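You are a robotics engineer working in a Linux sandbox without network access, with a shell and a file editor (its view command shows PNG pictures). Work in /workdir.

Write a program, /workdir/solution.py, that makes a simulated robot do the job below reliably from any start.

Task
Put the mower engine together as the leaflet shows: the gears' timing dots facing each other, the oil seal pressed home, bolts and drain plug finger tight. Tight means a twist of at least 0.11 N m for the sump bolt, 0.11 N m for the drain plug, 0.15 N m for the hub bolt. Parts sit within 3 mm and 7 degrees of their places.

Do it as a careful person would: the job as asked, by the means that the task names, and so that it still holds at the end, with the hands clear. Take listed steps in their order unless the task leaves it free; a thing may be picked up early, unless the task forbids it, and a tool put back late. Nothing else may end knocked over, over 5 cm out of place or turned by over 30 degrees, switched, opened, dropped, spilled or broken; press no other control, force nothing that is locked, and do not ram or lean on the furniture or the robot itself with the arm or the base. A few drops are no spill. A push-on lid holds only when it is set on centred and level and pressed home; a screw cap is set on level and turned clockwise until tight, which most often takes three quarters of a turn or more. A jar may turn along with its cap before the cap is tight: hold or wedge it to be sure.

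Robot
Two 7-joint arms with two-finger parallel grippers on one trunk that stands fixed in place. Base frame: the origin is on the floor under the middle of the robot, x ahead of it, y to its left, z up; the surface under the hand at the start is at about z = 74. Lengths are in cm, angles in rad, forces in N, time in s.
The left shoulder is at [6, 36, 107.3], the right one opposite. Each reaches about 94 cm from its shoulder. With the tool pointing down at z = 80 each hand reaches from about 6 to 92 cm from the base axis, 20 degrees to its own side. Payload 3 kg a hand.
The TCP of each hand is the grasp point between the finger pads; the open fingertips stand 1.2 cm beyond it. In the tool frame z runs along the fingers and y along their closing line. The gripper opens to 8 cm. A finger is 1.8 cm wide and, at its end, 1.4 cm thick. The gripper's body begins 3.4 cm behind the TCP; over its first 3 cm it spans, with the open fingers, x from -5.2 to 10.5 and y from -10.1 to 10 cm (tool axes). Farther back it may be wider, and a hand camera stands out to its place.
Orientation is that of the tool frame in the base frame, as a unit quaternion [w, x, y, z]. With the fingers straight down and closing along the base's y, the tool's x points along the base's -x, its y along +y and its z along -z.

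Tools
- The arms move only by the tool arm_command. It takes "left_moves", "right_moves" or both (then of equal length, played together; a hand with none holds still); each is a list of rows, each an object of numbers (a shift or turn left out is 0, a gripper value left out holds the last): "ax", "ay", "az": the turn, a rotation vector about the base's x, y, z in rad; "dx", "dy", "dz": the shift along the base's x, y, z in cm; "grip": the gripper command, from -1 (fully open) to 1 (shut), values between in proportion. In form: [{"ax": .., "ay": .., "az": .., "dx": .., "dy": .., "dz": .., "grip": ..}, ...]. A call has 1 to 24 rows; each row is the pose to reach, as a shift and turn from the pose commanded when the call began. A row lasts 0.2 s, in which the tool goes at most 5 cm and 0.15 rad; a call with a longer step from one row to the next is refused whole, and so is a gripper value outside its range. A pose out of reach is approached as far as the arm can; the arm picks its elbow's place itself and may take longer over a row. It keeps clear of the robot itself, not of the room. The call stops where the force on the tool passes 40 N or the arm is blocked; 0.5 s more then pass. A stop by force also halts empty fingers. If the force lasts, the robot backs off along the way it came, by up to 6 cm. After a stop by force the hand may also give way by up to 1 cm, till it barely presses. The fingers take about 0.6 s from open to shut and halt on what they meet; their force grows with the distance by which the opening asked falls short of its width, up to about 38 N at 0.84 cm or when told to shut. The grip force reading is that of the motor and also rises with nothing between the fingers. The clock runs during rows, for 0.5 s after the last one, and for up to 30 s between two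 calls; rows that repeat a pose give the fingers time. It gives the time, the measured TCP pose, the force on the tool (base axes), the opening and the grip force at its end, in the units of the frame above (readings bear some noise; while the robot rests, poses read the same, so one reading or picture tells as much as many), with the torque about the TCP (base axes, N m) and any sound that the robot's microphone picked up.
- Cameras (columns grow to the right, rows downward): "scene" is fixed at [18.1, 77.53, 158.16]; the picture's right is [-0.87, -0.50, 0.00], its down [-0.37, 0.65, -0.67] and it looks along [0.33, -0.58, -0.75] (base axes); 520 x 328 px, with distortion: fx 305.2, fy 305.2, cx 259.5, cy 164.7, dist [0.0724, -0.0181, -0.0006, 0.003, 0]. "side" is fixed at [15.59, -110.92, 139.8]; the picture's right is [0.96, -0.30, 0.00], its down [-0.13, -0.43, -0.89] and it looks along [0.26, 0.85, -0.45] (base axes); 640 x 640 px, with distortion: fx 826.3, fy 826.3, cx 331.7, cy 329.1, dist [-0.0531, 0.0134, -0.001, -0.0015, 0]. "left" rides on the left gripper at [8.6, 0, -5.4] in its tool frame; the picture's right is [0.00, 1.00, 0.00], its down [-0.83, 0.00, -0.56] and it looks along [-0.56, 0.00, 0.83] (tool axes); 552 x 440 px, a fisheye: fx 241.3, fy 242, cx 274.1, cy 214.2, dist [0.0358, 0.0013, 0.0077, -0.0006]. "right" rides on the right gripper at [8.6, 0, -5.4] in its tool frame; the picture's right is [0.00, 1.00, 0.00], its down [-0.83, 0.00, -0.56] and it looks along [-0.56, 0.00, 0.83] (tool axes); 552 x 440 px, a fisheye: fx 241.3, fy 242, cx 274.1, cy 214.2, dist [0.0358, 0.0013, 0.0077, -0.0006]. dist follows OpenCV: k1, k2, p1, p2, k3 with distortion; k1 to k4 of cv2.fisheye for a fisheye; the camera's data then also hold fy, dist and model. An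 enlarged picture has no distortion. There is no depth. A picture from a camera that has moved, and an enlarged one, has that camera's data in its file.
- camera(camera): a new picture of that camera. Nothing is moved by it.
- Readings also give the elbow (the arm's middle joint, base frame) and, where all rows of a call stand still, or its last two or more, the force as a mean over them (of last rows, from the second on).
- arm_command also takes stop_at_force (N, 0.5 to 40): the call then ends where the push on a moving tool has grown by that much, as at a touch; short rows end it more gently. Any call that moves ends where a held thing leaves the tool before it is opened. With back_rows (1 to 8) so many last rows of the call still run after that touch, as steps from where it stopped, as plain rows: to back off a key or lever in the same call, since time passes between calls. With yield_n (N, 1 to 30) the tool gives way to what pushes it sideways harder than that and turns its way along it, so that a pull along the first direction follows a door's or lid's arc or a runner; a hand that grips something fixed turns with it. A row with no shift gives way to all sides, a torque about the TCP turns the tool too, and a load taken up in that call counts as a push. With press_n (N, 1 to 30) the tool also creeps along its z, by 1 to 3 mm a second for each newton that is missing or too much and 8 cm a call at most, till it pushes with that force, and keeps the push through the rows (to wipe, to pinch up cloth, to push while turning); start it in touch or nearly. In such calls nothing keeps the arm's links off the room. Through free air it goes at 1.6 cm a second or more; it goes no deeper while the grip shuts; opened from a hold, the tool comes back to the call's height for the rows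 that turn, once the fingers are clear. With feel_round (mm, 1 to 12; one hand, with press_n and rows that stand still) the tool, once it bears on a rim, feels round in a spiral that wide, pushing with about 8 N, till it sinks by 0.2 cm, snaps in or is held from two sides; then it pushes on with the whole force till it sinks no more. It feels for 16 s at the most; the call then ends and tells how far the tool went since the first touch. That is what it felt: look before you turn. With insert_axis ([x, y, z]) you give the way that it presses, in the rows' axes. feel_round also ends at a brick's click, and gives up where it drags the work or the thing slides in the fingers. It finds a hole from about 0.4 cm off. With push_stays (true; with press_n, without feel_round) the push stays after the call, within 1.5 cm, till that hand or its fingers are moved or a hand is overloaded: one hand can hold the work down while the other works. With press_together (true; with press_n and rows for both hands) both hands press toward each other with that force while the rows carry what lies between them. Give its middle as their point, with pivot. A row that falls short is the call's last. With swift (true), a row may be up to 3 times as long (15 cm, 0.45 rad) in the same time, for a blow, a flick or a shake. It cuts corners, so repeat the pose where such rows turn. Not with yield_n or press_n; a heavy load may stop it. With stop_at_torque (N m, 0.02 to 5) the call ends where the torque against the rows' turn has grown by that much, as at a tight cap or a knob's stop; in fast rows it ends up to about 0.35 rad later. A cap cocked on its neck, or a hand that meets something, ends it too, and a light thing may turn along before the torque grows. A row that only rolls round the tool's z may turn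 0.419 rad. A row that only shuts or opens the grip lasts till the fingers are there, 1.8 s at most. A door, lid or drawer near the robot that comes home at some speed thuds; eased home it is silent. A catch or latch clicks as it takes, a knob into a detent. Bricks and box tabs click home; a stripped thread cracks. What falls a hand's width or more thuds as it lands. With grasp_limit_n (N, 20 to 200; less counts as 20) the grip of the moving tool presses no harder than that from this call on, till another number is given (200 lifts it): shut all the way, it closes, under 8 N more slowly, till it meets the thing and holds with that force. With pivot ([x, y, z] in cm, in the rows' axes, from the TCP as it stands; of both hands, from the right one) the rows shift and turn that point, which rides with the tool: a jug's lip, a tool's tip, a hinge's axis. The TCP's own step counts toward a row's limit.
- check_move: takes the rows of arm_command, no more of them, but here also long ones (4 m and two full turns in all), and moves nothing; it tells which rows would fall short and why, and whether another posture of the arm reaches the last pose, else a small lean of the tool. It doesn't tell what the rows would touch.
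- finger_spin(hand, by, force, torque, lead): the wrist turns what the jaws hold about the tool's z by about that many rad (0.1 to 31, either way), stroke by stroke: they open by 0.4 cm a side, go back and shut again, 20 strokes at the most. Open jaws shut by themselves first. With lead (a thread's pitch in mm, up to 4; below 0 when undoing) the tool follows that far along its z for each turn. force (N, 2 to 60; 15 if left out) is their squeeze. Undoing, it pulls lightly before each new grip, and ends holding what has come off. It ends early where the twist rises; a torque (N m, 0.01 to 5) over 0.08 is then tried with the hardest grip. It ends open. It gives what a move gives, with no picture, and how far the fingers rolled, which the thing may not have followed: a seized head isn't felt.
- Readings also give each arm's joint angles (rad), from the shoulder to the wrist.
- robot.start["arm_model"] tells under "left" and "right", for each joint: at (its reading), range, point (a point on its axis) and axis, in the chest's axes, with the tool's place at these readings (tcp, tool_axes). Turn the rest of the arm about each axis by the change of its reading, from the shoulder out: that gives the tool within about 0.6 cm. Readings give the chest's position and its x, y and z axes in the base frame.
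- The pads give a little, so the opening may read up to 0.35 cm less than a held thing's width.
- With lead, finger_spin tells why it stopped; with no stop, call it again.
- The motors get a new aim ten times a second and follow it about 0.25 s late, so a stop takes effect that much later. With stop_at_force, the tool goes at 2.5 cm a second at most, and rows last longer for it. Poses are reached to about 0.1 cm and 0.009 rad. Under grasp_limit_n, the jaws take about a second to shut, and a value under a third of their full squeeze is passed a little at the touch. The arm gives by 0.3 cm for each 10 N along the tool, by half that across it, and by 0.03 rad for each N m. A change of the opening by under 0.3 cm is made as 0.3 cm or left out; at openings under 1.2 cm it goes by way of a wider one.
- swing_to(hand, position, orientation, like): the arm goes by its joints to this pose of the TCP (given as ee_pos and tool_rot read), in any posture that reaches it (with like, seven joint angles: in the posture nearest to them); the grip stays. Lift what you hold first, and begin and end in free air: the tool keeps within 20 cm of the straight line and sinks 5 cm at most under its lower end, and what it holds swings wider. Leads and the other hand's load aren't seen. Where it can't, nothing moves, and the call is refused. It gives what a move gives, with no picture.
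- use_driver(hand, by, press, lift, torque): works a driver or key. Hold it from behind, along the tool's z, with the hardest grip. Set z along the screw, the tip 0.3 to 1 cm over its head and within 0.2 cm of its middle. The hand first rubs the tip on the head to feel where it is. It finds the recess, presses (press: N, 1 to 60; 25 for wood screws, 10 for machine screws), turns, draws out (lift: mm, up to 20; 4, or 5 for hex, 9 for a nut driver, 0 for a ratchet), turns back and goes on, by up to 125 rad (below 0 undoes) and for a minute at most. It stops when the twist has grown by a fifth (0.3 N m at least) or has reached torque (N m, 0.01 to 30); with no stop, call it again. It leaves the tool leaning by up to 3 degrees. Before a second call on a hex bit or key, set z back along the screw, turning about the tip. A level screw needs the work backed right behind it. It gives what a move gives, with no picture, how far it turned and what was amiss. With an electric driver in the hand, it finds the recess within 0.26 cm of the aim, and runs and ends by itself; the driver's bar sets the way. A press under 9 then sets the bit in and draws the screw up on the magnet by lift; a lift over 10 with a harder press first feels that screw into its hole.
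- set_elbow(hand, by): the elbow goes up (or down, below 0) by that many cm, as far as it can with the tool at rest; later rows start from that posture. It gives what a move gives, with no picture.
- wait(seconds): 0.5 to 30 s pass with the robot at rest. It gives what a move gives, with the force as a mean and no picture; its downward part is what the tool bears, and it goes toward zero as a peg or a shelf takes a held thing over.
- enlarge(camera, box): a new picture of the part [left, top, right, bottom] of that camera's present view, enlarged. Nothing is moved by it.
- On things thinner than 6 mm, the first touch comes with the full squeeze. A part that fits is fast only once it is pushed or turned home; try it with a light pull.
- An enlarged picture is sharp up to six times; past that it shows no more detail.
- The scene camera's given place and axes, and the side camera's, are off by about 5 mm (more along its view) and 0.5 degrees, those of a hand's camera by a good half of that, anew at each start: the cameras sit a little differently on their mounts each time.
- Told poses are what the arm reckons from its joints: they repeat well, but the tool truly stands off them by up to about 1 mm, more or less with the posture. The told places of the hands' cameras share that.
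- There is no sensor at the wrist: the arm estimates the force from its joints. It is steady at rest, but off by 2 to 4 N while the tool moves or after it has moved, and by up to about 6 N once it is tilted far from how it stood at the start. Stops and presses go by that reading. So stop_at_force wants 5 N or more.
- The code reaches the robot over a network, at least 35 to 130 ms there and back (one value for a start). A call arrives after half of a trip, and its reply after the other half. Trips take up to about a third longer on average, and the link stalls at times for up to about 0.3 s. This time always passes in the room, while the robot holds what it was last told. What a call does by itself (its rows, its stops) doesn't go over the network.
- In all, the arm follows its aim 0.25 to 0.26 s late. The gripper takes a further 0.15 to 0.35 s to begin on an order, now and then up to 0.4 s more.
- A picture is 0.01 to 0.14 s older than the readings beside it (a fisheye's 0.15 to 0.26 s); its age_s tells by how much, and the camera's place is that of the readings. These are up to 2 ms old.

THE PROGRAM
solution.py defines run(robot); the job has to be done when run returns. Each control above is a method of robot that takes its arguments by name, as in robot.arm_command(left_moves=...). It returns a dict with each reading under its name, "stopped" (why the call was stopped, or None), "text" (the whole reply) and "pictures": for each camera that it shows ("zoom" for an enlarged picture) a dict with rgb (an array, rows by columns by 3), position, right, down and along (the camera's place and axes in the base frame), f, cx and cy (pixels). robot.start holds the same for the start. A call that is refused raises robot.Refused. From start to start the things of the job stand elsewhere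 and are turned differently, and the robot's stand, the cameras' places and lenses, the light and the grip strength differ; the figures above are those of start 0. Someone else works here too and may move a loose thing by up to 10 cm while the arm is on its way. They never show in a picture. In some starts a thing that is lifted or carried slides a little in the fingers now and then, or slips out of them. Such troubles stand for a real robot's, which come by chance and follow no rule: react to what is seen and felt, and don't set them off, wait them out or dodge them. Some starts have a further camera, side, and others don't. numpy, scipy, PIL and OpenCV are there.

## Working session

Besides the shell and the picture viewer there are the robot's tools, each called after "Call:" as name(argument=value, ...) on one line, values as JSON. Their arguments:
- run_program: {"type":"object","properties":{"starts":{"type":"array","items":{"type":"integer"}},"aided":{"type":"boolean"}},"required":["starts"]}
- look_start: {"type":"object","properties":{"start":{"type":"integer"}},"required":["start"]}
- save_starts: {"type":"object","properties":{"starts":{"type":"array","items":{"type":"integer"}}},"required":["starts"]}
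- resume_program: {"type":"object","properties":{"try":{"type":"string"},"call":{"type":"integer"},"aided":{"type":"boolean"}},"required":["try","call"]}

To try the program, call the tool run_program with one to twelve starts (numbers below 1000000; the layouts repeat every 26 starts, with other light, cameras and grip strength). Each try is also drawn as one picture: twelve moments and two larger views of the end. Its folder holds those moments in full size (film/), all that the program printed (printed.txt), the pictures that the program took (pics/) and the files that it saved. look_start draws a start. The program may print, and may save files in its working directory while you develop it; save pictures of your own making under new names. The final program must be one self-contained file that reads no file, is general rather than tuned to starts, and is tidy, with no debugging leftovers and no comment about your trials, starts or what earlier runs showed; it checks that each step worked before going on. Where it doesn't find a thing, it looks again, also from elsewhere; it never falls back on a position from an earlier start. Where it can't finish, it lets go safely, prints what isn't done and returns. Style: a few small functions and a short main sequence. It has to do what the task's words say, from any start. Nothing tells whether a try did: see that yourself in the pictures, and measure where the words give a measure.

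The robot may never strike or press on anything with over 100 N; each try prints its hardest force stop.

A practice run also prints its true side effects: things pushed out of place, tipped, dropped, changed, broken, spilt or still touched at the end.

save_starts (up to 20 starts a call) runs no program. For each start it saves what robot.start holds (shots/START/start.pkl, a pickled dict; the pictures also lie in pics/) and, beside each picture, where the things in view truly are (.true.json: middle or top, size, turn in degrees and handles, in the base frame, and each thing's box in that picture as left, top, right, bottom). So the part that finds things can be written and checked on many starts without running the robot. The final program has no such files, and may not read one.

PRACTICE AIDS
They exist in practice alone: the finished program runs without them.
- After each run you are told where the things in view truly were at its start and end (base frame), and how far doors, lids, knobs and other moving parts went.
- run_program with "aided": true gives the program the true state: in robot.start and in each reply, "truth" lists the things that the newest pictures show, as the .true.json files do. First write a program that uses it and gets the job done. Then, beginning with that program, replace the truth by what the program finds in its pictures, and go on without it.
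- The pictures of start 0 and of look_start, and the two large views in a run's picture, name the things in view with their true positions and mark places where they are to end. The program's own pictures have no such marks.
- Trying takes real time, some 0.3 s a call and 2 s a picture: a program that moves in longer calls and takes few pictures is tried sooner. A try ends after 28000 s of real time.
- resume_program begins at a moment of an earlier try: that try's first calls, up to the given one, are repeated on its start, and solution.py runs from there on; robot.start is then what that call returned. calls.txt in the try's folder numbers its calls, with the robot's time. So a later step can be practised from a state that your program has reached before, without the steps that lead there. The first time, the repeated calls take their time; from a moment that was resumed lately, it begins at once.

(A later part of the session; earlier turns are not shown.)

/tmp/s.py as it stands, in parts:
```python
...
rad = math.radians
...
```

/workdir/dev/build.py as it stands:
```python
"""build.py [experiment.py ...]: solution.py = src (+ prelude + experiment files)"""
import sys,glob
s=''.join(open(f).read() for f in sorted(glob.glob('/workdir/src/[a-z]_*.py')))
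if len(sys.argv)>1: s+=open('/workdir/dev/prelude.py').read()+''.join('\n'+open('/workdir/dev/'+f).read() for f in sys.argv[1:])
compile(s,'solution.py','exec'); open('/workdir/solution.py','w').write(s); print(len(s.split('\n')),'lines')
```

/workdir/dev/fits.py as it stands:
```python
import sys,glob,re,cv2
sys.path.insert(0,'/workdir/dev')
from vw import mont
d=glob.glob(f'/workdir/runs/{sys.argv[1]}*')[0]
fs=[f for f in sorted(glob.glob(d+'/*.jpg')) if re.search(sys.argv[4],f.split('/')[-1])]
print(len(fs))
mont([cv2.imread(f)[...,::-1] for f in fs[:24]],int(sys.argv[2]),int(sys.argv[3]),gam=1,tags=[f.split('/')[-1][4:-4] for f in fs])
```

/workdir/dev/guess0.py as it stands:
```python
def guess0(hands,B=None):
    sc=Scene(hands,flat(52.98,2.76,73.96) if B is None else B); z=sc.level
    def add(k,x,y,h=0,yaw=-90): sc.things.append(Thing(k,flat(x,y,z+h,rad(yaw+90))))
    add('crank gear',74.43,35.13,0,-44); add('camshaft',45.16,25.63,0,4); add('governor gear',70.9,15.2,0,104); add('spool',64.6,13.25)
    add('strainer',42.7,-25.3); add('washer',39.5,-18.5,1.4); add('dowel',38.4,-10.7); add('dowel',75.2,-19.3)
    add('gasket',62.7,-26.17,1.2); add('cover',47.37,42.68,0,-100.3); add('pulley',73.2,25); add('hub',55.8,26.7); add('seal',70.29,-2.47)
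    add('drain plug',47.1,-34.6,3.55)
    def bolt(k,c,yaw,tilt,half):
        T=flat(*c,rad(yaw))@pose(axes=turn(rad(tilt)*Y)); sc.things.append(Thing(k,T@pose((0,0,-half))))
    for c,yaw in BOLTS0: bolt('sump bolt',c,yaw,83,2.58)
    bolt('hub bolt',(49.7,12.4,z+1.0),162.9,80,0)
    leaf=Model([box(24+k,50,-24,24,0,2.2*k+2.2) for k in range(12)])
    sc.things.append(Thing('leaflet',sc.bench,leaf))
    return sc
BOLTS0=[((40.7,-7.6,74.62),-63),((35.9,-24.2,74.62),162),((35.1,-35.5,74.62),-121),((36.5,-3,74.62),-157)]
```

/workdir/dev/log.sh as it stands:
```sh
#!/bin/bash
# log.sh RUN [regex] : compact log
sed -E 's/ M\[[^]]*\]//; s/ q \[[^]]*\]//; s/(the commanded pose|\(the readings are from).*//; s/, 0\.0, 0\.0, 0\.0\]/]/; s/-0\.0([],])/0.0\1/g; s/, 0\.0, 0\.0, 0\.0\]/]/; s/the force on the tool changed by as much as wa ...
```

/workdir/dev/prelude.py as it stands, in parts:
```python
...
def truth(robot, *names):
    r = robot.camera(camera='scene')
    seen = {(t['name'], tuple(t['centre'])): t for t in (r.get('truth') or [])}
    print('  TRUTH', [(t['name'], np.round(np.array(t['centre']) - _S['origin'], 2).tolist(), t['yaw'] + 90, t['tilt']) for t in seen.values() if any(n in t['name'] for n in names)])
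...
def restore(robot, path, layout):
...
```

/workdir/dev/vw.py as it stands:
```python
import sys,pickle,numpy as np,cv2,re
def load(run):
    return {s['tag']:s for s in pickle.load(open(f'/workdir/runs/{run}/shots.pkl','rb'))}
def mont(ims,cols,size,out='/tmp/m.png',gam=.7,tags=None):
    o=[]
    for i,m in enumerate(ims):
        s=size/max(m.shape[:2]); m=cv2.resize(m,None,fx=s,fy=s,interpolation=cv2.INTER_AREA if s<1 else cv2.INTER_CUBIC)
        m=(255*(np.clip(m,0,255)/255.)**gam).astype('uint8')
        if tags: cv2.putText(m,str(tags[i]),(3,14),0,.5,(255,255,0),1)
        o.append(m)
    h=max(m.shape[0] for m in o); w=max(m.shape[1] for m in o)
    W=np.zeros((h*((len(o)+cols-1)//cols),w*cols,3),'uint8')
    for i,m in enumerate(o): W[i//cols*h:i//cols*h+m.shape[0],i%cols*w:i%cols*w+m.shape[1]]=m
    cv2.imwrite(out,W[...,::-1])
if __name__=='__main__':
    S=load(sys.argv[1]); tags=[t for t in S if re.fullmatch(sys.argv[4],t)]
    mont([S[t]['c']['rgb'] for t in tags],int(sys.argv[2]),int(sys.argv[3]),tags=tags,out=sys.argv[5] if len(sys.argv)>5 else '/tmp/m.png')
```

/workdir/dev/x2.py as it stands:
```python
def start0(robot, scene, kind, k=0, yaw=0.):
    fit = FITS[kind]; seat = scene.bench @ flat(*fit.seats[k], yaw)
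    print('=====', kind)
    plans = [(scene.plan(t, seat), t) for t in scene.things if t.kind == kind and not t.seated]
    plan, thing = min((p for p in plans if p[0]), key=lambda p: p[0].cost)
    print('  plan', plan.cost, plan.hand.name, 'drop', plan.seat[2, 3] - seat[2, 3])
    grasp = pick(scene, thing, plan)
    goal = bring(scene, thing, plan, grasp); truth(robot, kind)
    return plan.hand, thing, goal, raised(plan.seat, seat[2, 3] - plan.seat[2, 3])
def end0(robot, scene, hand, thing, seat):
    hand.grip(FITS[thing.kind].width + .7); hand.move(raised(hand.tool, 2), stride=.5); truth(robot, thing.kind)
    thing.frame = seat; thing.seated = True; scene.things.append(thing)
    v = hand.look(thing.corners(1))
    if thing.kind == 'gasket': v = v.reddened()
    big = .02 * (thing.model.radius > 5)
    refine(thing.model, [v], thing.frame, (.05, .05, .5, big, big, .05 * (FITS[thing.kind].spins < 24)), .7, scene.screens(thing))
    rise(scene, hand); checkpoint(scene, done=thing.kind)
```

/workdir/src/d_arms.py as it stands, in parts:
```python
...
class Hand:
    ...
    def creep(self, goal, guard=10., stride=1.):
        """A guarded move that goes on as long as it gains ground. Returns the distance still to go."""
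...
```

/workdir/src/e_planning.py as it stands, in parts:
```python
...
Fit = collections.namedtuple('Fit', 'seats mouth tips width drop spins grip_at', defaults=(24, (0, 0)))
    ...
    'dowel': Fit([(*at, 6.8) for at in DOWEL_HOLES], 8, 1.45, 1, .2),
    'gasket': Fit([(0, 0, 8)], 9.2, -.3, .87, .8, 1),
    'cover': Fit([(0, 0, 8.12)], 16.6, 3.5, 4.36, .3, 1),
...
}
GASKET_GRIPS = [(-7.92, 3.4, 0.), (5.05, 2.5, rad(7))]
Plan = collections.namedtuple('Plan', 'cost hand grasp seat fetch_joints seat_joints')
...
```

```bash
cd /workdir && dev/log.sh 014 "TRUTH|fit_|press|====" 230 | head -50; python3 dev/fits.py 014 3 520 "gasket|dowel"
```

```text
===== dowel
  fit_0191_001_dowel share 0.95 at [-14.623 -13.492   0.022] yaw 0.0 axis [0. 0. 1.] moved [-0.032 -0.039  0.022] turned [0. 0. 0.]
  fit_0194_002_dowel share 0.96 at [-14.68  -13.505   0.143] yaw 0.0 axis [0. 0. 1.] moved [-0.086 -0.013  0.121] turned [0. 0. 0.]
  fit_0205_003_dowel share 0.90 at [-1.981 -6.38   8.8  ] yaw -89.9 axis [-0.003  0.004  1.   ] moved [-0.105 -0.075 -0.023] turned [0. 0. 0.]
  fit_0205_004_dowel share 0.90 at [-1.979 -6.396  8.795] yaw -89.9 axis [-0.002  0.011  1.   ] moved [-0.103 -0.091 -0.028] turned [-0.383  0.067 -0.002]
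  fit_0206_005_case share 0.88 at [-0.033 -0.023  0.05 ] yaw 0.0 axis [0. 0. 1.] moved [-0.033 -0.023  0.05 ] turned [0. 0. 0.]
  TRUTH [('dowel pin', [22.21, -22.05, 1.12], 16.0, 0), ('dowel pin', [-1.89, -6.35, 9.42], 81.0, 0)]
  TRUTH [('dowel pin', [22.21, -22.05, 1.12], 16.0, 0), ('dowel pin', [-1.89, -6.35, 9.02], 81.0, 0)]
   211 t329 arm_c l 12x[0.0, 0.0, 0.0] {'press_n': 30, 'yield_n': 2, 'insert_axis': [0, 0, -1]} -> [-1.93, -6.28, 9.63] side 105 tilt 1.1 F[-1.6, 0.3, 28.7] o0.84 g37.5
  TRUTH [('dowel pin', [22.21, -22.05, 1.12], 16.0, 0), ('dowel pin', [-1.89, -6.25, 7.92], 79.0, 3)]
   213 t332 arm_c l 12x[0.0, 0.0, 0.0] {'press_n': 30, 'yield_n': 2, 'insert_axis': [0, 0, -1]} -> [-1.94, -6.27, 9.61] side 105 tilt 1.1 F[-1.8, 0.3, 28.6] o0.82 g37.6
  TRUTH [('dowel pin', [22.21, -22.05, 1.12], 16.0, 0), ('dowel pin', [-1.89, -6.25, 7.92], 79.0, 2)]
   215 t336 arm_c l 12x[0.0, 0.0, 0.0] {'press_n': 2, 'yield_n': 2, 'insert_axis': [0, 0, -1]} -> [-1.94, -6.2, 9.62] side 105 tilt 0.4 F[-0.1, -1.3, 2.1] o0.84 g37.9
  TRUTH [('dowel pin', [22.21, -22.05, 1.12], 16.0, 0), ('dowel pin', [-1.99, -6.25, 7.92], 79.0, 0)]
  TRUTH [('dowel pin', [22.21, -22.05, 1.12], 16.0, 0), ('dowel pin', [-1.99, -6.25, 7.92], 79.0, 0)]
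  fit_0220_006_dowel share 0.93 at [-1.992 -6.313  6.91 ] yaw -90.0 axis [0. 0. 1.] moved [-0.068 -0.006  0.11 ] turned [0. 0. 0.]
===== dowel
  fit_0225_007_dowel share 0.79 at [ 22.167 -22.105   0.003] yaw 0.0 axis [0. 0. 1.] moved [-0.042 -0.053  0.003] turned [0. 0. 0.]
  fit_0228_008_dowel share 0.74 at [ 22.149 -22.075  -0.046] yaw 0.0 axis [0. 0. 1.] moved [ 0.042  0.001 -0.049] turned [0. 0. 0.]
  fit_0240_009_dowel share 0.91 at [-0.861 11.021  8.806] yaw 119.9 axis [-0.005 -0.     1.   ] moved [-0.009 -0.047  0.002] turned [0. 0. 0.]
  fit_0240_010_dowel share 0.96 at [-0.853 11.028  8.795] yaw 119.9 axis [-0.025  0.006  1.   ] moved [-0.    -0.039 -0.009] turned [-0.336 -1.139  0.   ]
  fit_0241_011_case share 0.83 at [ 0.055 -0.032 -0.081] yaw 0.0 axis [0. 0. 1.] moved [ 0.055 -0.032 -0.081] turned [0. 0. 0.]
  TRUTH [('dowel pin', [-0.89, 11.15, 9.52], 136.0, 1), ('dowel pin', [-1.99, -6.25, 7.92], 79.0, 0)]
  TRUTH [('dowel pin', [-0.89, 11.15, 8.72], 135.0, 1), ('dowel pin', [-1.99, -6.25, 7.92], 79.0, 0)]
   246 t380 arm_c r 12x[0.0, 0.0, 0.0] {'press_n': 30, 'yield_n': 2, 'insert_axis': [0, 0, -1]} -> [-0.8, 11.01, 9.6] side -61 tilt 14.8 F[0.3, -1.1, 29.2] o0.86 g38.1
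  TRUTH [('dowel pin', [-0.89, 11.15, 7.92], 135.0, 1), ('dowel pin', [-1.99, -6.25, 7.92], 79.0, 0)]
   248 t383 arm_c r 12x[0.0, 0.0, 0.0] {'press_n': 30, 'yield_n': 2, 'insert_axis': [0, 0, -1]} -> [-0.8, 11.0, 9.59] side -61 tilt 14.9 F[2.3, 0.7, 28.9] o0.89 g37.7
  TRUTH [('dowel pin', [-0.89, 11.15, 7.92], 135.0, 0), ('dowel pin', [-1.99, -6.25, 7.92], 79.0, 0)]
   250 t386 arm_c r 12x[0.0, 0.0, 0.0] {'press_n': 2, 'yield_n': 2, 'insert_axis': [0, 0, -1]} -> [-0.81, 11.0, 9.6] side -60 tilt 14.4 F[2.7, 0.3, 1.5] o0.86 g37.7
  TRUTH [('dowel pin', [-0.89, 11.15, 7.92], 135.0, 0), ('dowel pin', [-1.99, -6.25, 7.92], 79.0, 0)]
  TRUTH [('dowel pin', [-0.89, 11.15, 7.92], 135.0, 0), ('dowel pin', [-1.99, -6.25, 7.92], 79.0, 0)]
  fit_0255_012_dowel share 0.96 at [-0.85  11.057  6.746] yaw 120.0 axis [ 0. -0.  1.] moved [ 0.022  0.007 -0.054] turned [0. 0. 0.]
===== gasket
  fit_0259_013_gasket share 0.82 at [  9.693 -29.095   1.179] yaw 0.1 axis [0. 0. 1.] moved [-0.016 -0.052 -0.021] turned [0.    0.    0.123]
  fit_0262_014_gasket share 0.69 at [  9.691 -29.08    1.186] yaw 0.2 axis [0. 0. 1.] moved [-0.002 -0.015  0.007] turned [0.    0.    0.161]
12
```

View /tmp/m.png

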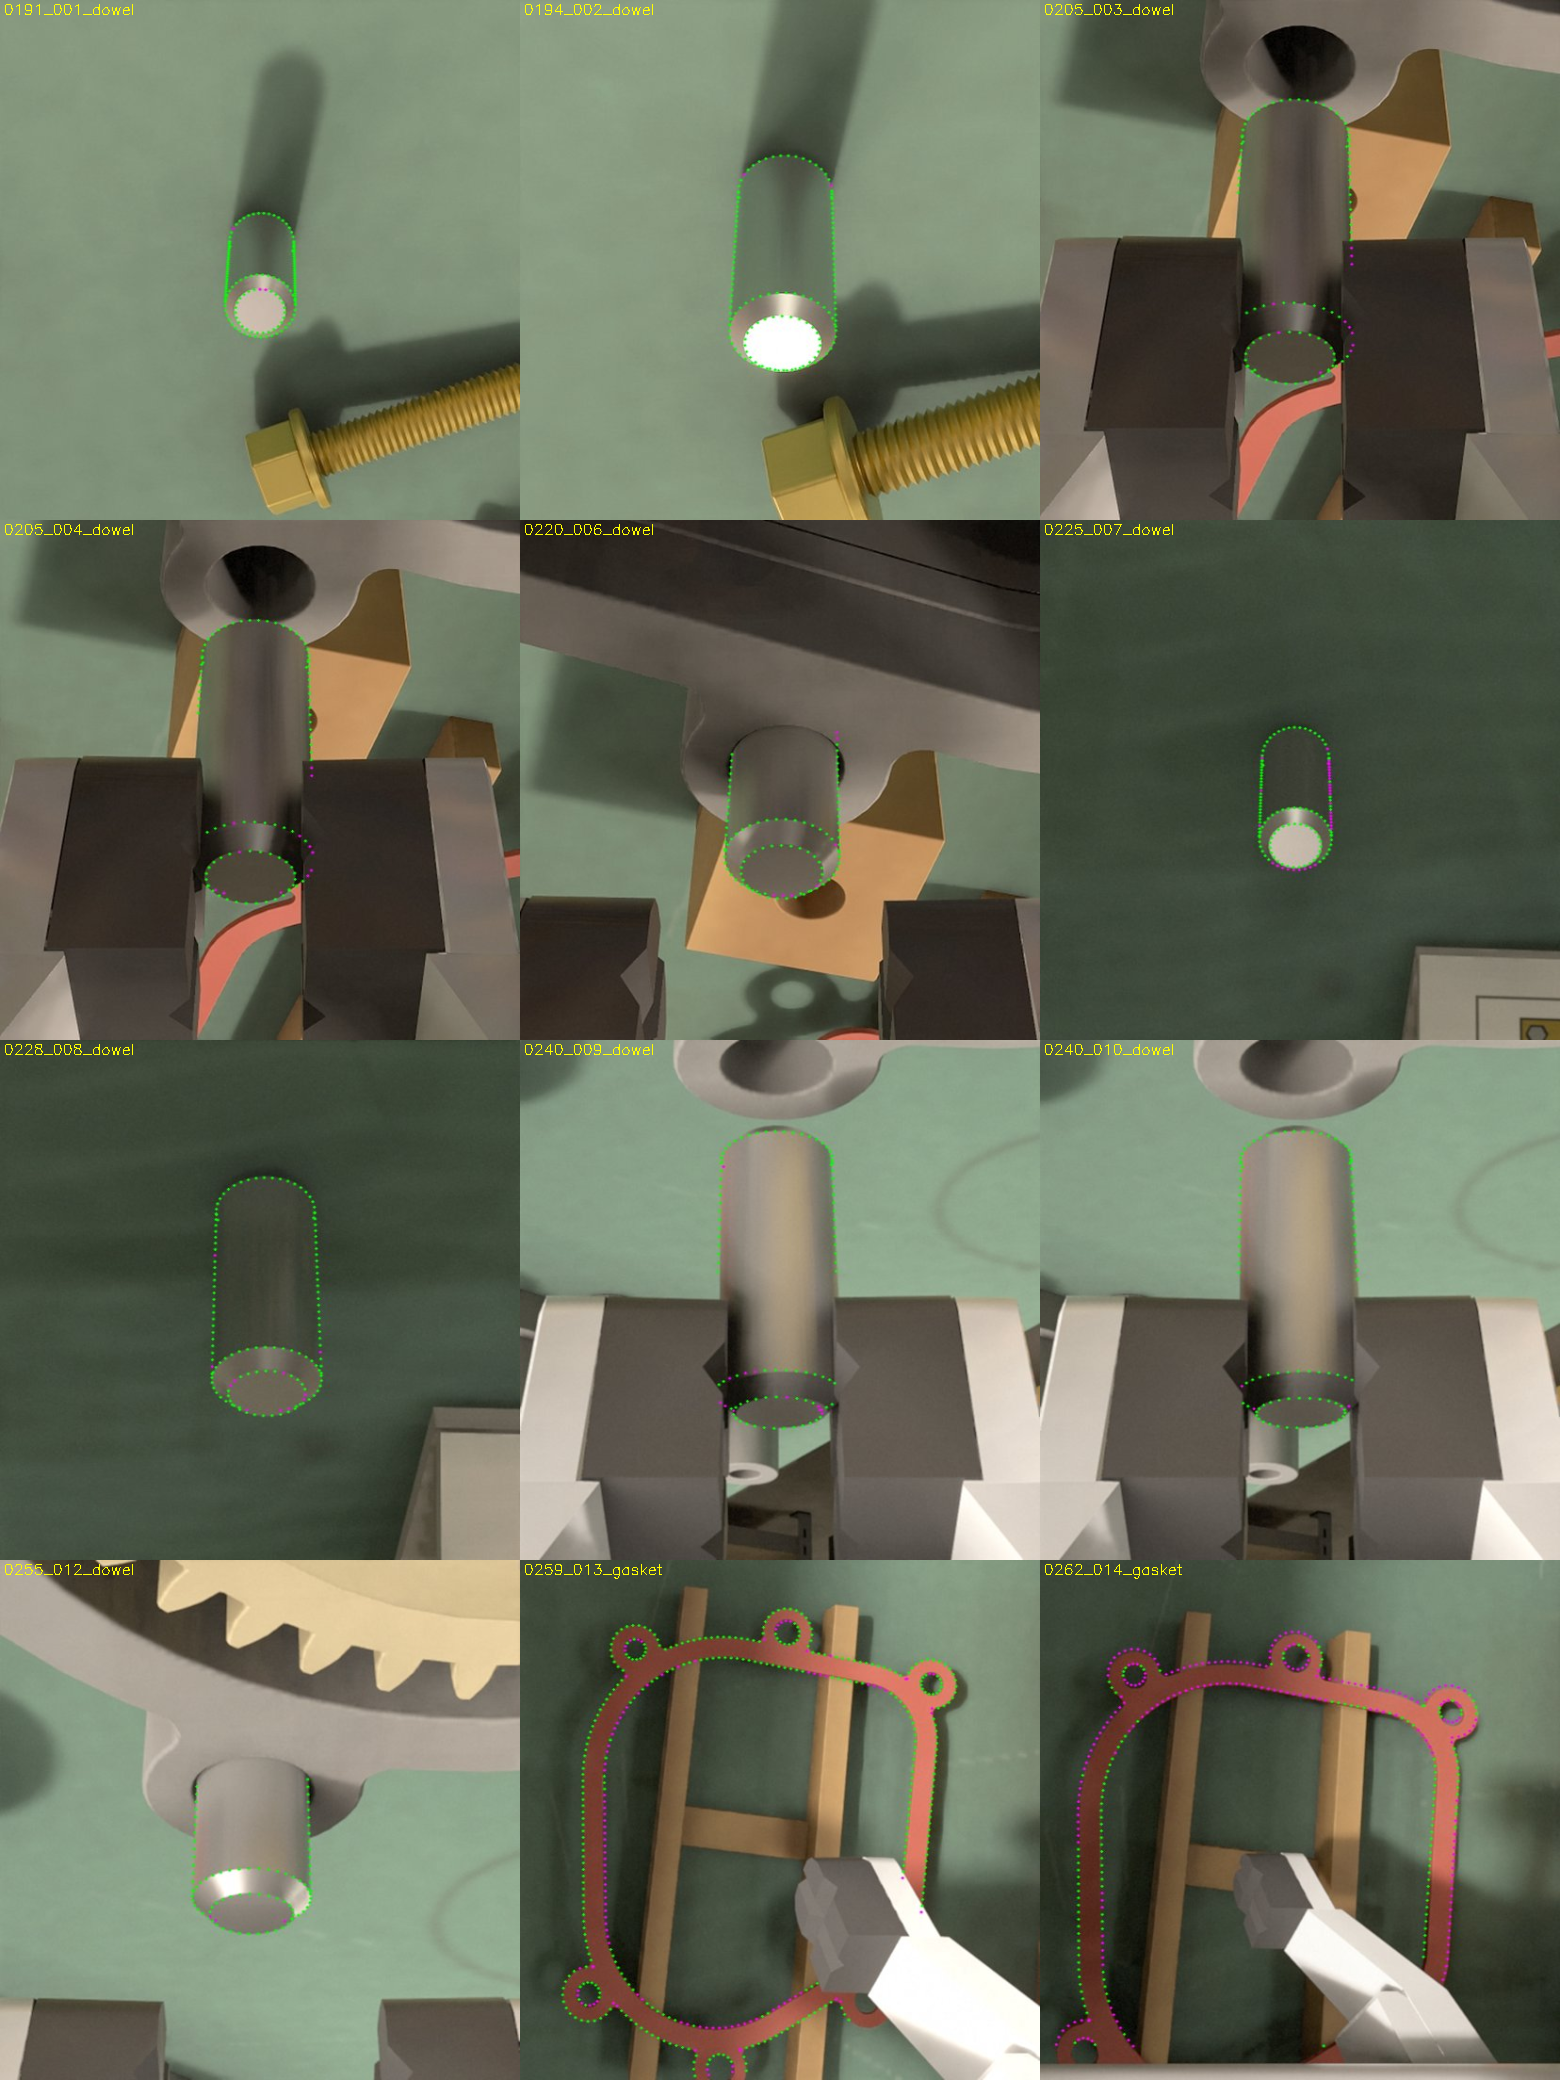

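```bash
cd /workdir && python3 - <<'E'
import re
p='src/e_planning.py'; s=open(p).read()
s=s.replace("'gasket': Fit([(0, 0, 8)], 9.2, -.3, .87, .8, 1),","'gasket': Fit([(0, 0, 8)], 9.2, -.7, .87, .95, 1),")
s=s.replace("GASKET_GRIPS = [(-7.92, 3.4, 0.), (5.05, 2.5, rad(7))]","GASKET_GRIPS = [(-7.88, .3, rad(-1.6)), (-7.86, 1.2, rad(-1.6)), (5.07, 2.5, rad(7.5)), (5.18, 1.7, rad(7.5))]")
open(p,'w').write(s)
E
cat > dev/x4.py <<'E'
def run(robot):
    robot, scene, _ = restore(robot, '/workdir/runs/014_start0/state_0256.pkl', 0)
    try:
        for kind in ('gasket', 'cover'):
            hand, thing, goal, seat = start0(robot, scene, kind)
            print('left', hand.creep(goal, 10, .25)); truth(robot, kind)
            end0(robot, scene, hand, thing, seat)
    except (Trouble, robot.Refused) as e:
        print('TROUBLE', e)
E
python3 dev/build.py guess0.py x2.py x4.py; tail -3 runs/014_start0/calls.txt; grep -n "^25[4-7]\|^ *25[4-7]" runs/014_start0/calls.txt | head; head -3 runs/014_start0/calls.txt
```

```text
1073 lines
264 407.4 s arm_command
265 409.0 s arm_command
266 411.1 s arm_command
254:254 389.7 s camera
255:255 389.7 s enlarge
256:256 392.4 s arm_command
257:257 395.5 s swing_to
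1 2.4 s swing_to
2 4.0 s swing_to
3 5.2 s arm_command
```

Call:
resume_program(try="014_start0", call=256, aided=true)

```text
start 0: the program ran to its end; ended at 484 s after 57 calls; force stops 0; side effects: none; picture: runs/015_start0/film.png
truly, at the start (base frame, cm): crank gear middle [74.5, 35.2, 75.1], turned -44.0 degrees; camshaft middle [45.2, 25.7, 78.0], turned 4.0 degrees; governor gear middle [70.9, 15.2, 75.1], turned 104.0 degrees; governor spool middle [64.6, 13.3, 74.7], turned 79.0 degrees; oil strainer middle [42.7, -25.3, 75.5], turned -86.0 degrees; thrust washer middle [39.5, -18.5, 75.5], turned -90.0 degrees; dowel pin middle [75.2, -19.3, 75.2], turned -74.0 degrees; dowel pin middle [38.4, -10.7, 75.2], turned 82.0 degrees; sump gasket middle [61.1, -23.8, 75.3], turned -90.0 degrees; sump cover middle [46.2, 45.4, 76.6], turned -100.0 degrees; drive pulley middle [73.2, 25.0, 74.9], turned 44.0 degrees; drive hub middle [55.9, 26.7, 75.6], turned -152.0 degrees; oil seal middle [70.3, -2.4, 74.4], turned -92.0 degrees; sump bolt middle [35.9, -24.2, 74.6], turned -108.0 degrees; sump bolt middle [35.1, -35.5, 74.6], turned -31.0 degrees; sump bolt middle [40.7, -7.6, 74.7], turned 27.0 degrees
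truly, at the end (base frame, cm): crank gear middle [53.0, 2.8, 82.1], turned -90.0 degrees; camshaft middle [53.0, 8.2, 80.4], turned -91.0 degrees; governor gear middle [48.0, 6.9, 82.1], turned 68.0 degrees; governor spool middle [48.0, 6.9, 83.8], turned -161.0 degrees; oil strainer middle [47.6, 0.4, 81.3], turned -26.0 degrees; thrust washer middle [53.0, 2.8, 83.3], turned -49.0 degrees; dowel pin middle [52.1, 13.9, 82.0], turned 45.0 degrees; dowel pin middle [51.1, -3.5, 82.0], turned -12.0 degrees; sump gasket middle [51.3, 5.2, 82.1], turned -90.0 degrees; sump cover middle [51.4, 5.2, 84.8], turned -90.0 degrees; drive pulley middle [73.2, 25.0, 74.9], turned 44.0 degrees; drive hub middle [55.9, 26.7, 75.6], turned -152.0 degrees; oil seal middle [70.3, -2.4, 74.4], turned -92.0 degrees; sump bolt middle [35.9, -24.2, 74.6], turned -108.0 degrees; sump bolt middle [35.1, -35.5, 74.6], turned -31.0 degrees; sump bolt middle [40.7, -7.6, 74.7], turned 27.0 degrees
[0.195, 0.579, 0.021, 1.689, -0.129, 1.712, -0.024]
   298 t461 swing l   -> [3.22, 16.84, 25.19] side 169 tilt 48.2 F[0.5, -0.7, -7.2] M[0.11, 0.23, -0.2] o4.27 g37.3 dq 0.00 q [0.318, 0.583, 0.0, 1.445, -0.005, 1.957, 0.077]
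   299 t462 swing l   -> [2.65, 8.13, 25.17] side 168 tilt 48.9 F[-1.8, 0.5, -7.5] M[0.07, 0.15, -0.23] o4.27 g37.0 dq 0.03 q [0.387, 0.693, 0.049, 1.269, 0.094, 2.025, 0.213]
   300 t464 swing l   -> [0.25, -0.11, 25.17] side 165 tilt 50.2 F[-1.6, -0.8, -6.5] M[0.3, 0.05, -0.32] o4.27 g37.0 dq 0.03 q [0.485, 0.784, 0.063, 1.127, 0.202, 2.077, 0.307]
   301 t466 arm_c l 5x[0.0, 0.0, -2.87, 0.0, 0.0, 0.0] {'stop_at_force': 10.0} -> [0.25, -0.01, 22.4] side 165 tilt 50.2 F[-1.8, 1.0, -6.0] M[0.08, 0.03, -0.08] o4.27 g37.1
  fit_0302_010_cover share 0.44 at [-0.085  0.023 17.453] yaw -1.2 axis [ 0.001 -0.001  1.   ] moved [-0.019 -0.062  0.011] turned [-0.001  0.001 -1.213]
  fit_0302_011_cover share 0.79 at [ 0.576 -0.163 17.41 ] yaw -1.9 axis [-0.142  0.04   0.989] moved [ 0.643 -0.247 -0.032] turned [-2.23  -8.271 -2.126]
  fit_0303_012_case share 0.00 at [0. 0. 0.] yaw 0.0 axis [0. 0. 1.] moved [0. 0. 0.] turned [0. 0. 0.]
   304 t468 arm_c l 4x[0.08, 0.05, -0.37, 0.04, 0.14, 0.04]  -> [0.38, -0.1, 22.02] side 167 tilt 58.6 F[0.5, 0.3, -6.7] M[0.2, 0.21, -0.25] o4.27 g37.3
  TRUTH [('sump cover', [-1.79, 2.35, 19.62], 0.0, 0)]
   306 t474 arm_c l 24x[0.0, 0.0, -5.43, 0.0, 0.0, -0.0] {'stop_at_force': 10} -> [0.43, -0.1, 16.56] side 167 tilt 58.6 F[-2.3, -0.1, -5.4] M[0.23, -0.18, -0.23] o4.27 g37.7
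   307 t478 arm_c l 16x[0.0, 0.0, -3.45, 0.0, 0.0, -0.0] {'stop_at_force': 10} -> [0.46, -0.07, 13.16] side 167 tilt 58.6 F[2.0, 1.2, -4.7] M[0.16, -0.11, -0.22] o4.27 g37.4
left 0.09345776825860234
  TRUTH [('sump cover', [-1.69, 2.45, 10.72], 0.0, 0)]
   309 t479 arm_c l 2x[0.0, 0.0, 0.0, 0.0, 0.0, 0.0] g5.1  -> [0.33, -0.02, 13.18] side 167 tilt 58.6 F[-1.1, 0.7, -2.2] M[0.28, 0.13, -0.24] o5.09 g0.0
   310 t481 arm_c l 7x[-0.06, 0.02, 2.07, -0.0, -0.0, -0.0]  -> [0.34, -0.0, 15.16] side 167 tilt 58.6 F[-0.3, -2.4, -3.0] M[0.44, 0.29, -0.45] o5.09 g0.1
  TRUTH [('sump cover', [-1.59, 2.45, 10.72], 0.0, 0)]
  fit_0312_013_cover share 0.79 at [ 0.137 -0.04   8.14 ] yaw -0.1 axis [-0.005 -0.002  1.   ] moved [ 0.137 -0.04   0.02 ] turned [ 0.086 -0.268 -0.098]
   313 t484 arm_c l 9x[0.0, 0.0, 18.84, 0.0, 0.0, 0.0]  -> [0.39, -0.0, 34.11] side 168 tilt 58.4 F[-1.7, 0.8, -2.0] M[0.31, 0.17, -0.1] o5.09 g0.1
CHECKPOINT 313 {'done': 'cover'}
```

```bash
cd /workdir && dev/log.sh 015 "." 200 | head -48; python3 dev/fits.py 015 4 400 "gasket|cover|case"
```

```text
   257 t394 wait r  {'seconds': 0.5} -> [-0.88, 11.02, 34.03] side -60 tilt 16.8 F[2.2, -0.1, 0.7] o1.68 g0.1
===== gasket
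  plan 8.113442196348178 right drop 0.7475406319755535
   258 t397 swing r   -> [14.74, -26.31, 33.97] side -82 tilt 40.0 F[0.9, 1.7, -0.3] o1.68 g0.1 dq 0.03
   259 t399 arm_c r 8x[0.0, 0.0, -21.0] g8.0  -> [14.81, -26.29, 12.95] side -82 tilt 40.1 F[0.4, 0.8, 0.8] o7.99 g0.1
  fit_0260_001_gasket share 0.83 at [  9.642 -28.971   1.169] yaw 0.2 axis [0. 0. 1.] moved [-0.067 -0.048 -0.031] turned [ 0.     0.    -0.298]
   261 t401 arm_c r 3x[-0.07, -0.03, -2.0]  -> [14.68, -26.33, 10.95] side -82 tilt 40.1 F[1.4, 1.9, -0.5] o7.99 g0.0
   262 t404 arm_c r 8x[0.0, 0.0, -5.53] {'saf': 10.0} -> [14.71, -26.3, 5.45] side -82 tilt 40.1 F[1.4, 0.8, 0.8] o7.99 g0.2
  fit_0263_002_gasket share 0.77 at [  9.663 -28.992   1.186] yaw 0.2 axis [0. 0. 1.] moved [-0.009  0.009  0.017] turned [0.    0.    0.174]
   264 t406 arm_c r 2x[0.0, 0.0, 0.0] g1.8  -> [14.71, -26.3, 5.45] side -82 tilt 40.1 F[1.3, 0.7, 0.6] o1.78 g0.1
   265 t409 arm_c r 9x[0.02, -0.02, -3.48] {'saf': 10.0} -> [14.73, -26.26, 1.97] side -82 tilt 40.1 F[1.4, 2.0, -0.2] o1.78 g0.0
   266 t410 arm_c r 2x[0.0, 0.0, 0.0] g0.0 {'grasp_limit_n': 20} -> [14.73, -26.26, 1.98] side -82 tilt 40.1 F[1.1, 2.0, -0.1] o0.72 g29.7
   267 t413 arm_c r 8x[0.0, 0.0, 5.17]  -> [14.7, -26.28, 7.12] side -82 tilt 40.1 F[2.4, 0.7, 0.0] o0.72 g29.9
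   268 t414 swing r   -> [14.47, -19.2, 10.95] side -84 tilt 40.9 F[1.8, 1.3, 0.0] o0.72 g30.6 dq 0.01
   269 t416 swing r   -> [12.74, -11.78, 21.12] side -84 tilt 41.2 F[1.7, 1.6, 0.1] o0.72 g30.2 dq 0.02
   270 t417 swing r   -> [9.59, -4.46, 21.1] side -84 tilt 41.0 F[0.4, 2.2, 1.0] o0.72 g30.1 dq 0.02
   271 t418 swing r   -> [5.05, 2.69, 21.12] side -83 tilt 40.0 F[2.2, 2.7, 0.3] o0.72 g30.1 dq 0.02
   272 t420 arm_c r 4x[0.0, 0.0, -4.18]  -> [5.04, 2.74, 16.96] side -83 tilt 40.0 F[1.6, 0.9, -0.2] o0.72 g30.0
   273 t423 arm_c r 9x[0.0, 0.0, -6.16] {'saf': 10.0} -> [5.07, 2.71, 10.76] side -83 tilt 40.0 F[0.0, 2.8, 0.9] o0.72 g30.3
  fit_0274_003_gasket share 0.24 at [-0.064  0.13   9.965] yaw -0.9 axis [-0.001 -0.001  1.   ] moved [-0.052  0.121  0.005] turned [ 0.     0.001 -0.821]
  fit_0274_004_gasket share 0.41 at [ 0.11  -0.629  9.894] yaw -0.9 axis [-0.016  0.003  1.   ] moved [ 0.122 -0.637 -0.066] turned [-0.247 -0.899 -0.786]
  fit_0274_005_gasket share 0.87 at [ 0.111 -0.677  9.839] yaw 7.6 axis [ 0.012 -0.002  1.   ] moved [-0.287 -0.026 -0.121] turned [ 0.017  0.715 -0.042]
  fit_0275_006_case share 0.81 at [ 0.005 -0.013 -0.063] yaw 0.0 axis [0. 0. 1.] moved [ 0.005 -0.013 -0.063] turned [0. 0. 0.]
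   276 t427 arm_c r 4x[0.28, -0.02, -0.28, 0.0, -0.01, -0.13]  -> [5.34, 2.77, 10.5] side -90 tilt 40.2 F[1.3, 1.1, 1.3] o0.72 g29.8
  TRUTH [('sump gasket', [-1.69, 2.55, 9.62], 0.0, 1)]
   278 t429 arm_c r 6x[0.0, 0.0, -0.85] {'saf': 10} -> [5.37, 2.68, 9.74] side -90 tilt 39.9 F[1.2, 0.7, 1.8] o0.72 g30.3
left 0.08283084195935142
  TRUTH [('sump gasket', [-1.69, 2.45, 9.02], 0.0, 1)]
   280 t430 arm_c r 2x[0.0, 0.0, 0.0] g1.6  -> [5.37, 2.68, 9.65] side -91 tilt 40.5 F[0.5, 1.8, -1.1] o1.63 g0.0
   281 t432 arm_c r 6x[0.01, -0.01, 1.99]  -> [5.39, 2.69, 11.64] side -91 tilt 40.5 F[0.7, 2.4, 0.8] o1.63 g0.0
  TRUTH [('sump gasket', [-1.69, 2.45, 8.02], 0.0, 0)]
  fit_0283_007_gasket share 0.86 at [-0.065 -0.003  7.909] yaw -0.0 axis [ 0.006 -0.003  1.   ] moved [-0.065 -0.003 -0.091] turned [ 0.155  0.364 -0.045]
   284 t435 arm_c r 10x[0.0, 0.0, 22.36]  -> [5.35, 2.68, 34.07] side -91 tilt 40.2 F[0.5, 0.8, 2.2] o1.63 g0.0
CHECKPOINT 284 {'done': 'gasket'}
===== cover
  plan 3.6716044393213316 left drop 0.0
   285 t439 swing r   -> [-22.97, -64.78, 37.99] side -180 tilt 0.2 F[0.9, 1.2, 1.1] o1.63 g0.1 dq 0.03
   286 t442 swing l   -> [-5.26, 39.76, 34.04] side 155 tilt 50.1 F[-1.4, -0.1, -1.5] o1.73 g0.0 dq 0.00
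   287 t444 arm_c l 7x[0.0, 0.0, -18.04] g8.0  -> [-5.32, 39.73, 15.95] side 155 tilt 50.2 F[-0.1, 0.4, -1.7] o7.97 g0.0
  fit_0288_008_cover share 0.86 at [-5.463 39.869 -0.001] yaw -10.2 axis [0. 0. 1.] moved [ 0.038  0.062 -0.001] turned [0.    0.    0.078]
   289 t445 arm_c l 4x[0.16, -0.06, -4.96]  -> [-5.19, 39.74, 11.0] side 155 tilt 50.2 F[-0.1, 1.4, -1.2] o7.97 g0.1
   290 t447 arm_c l 5x[0.0, 0.0, -2.54] {'saf': 10.0} -> [-5.15, 39.72, 8.47] side 155 tilt 50.2 F[0.1, -0.5, -1.2] o7.97 g0.0
  fit_0291_009_cover share 0.84 at [-5.462 39.864  0.001] yaw -10.2 axis [0. 0. 1.] moved [ 0.032 -0.005  0.002] turned [ 0.     0.    -0.008]
   292 t450 arm_c l 2x[0.0, 0.0, 0.0] g5.3  -> [-5.15, 39.72, 8.48] side 155 tilt 50.2 F[0.1, -0.5, -1.1] o5.28 g0.0
   293 t452 arm_c l 9x[0.0, -0.01, -3.5] {'saf': 10.0} -> [-5.18, 39.72, 4.96] side 155 tilt 50.2 F[-0.7, 1.2, -0.6] o5.28 g0.0
   294 t454 arm_c l 2x[0.0, 0.0, 0.0] g0.0 {'grasp_limit_n': 200} -> [-5.17, 39.72, 4.96] side 155 tilt 50.2 F[-0.8, 0.7, -1.0] o4.3 g38.3
   295 t456 arm_c l 8x[0.0, 0.0, 5.13]  -> [-5.13, 39.69, 10.06] side 155 tilt 50.1 F[-0.7, -0.3, -7.8] o4.27 g37.5
   296 t458 swing l   -> [-0.85, 33.07, 10.5] side 162 tilt 49.5 F[-2.1, 1.8, -7.9] o4.27 g37.3 dq 0.01
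13
```

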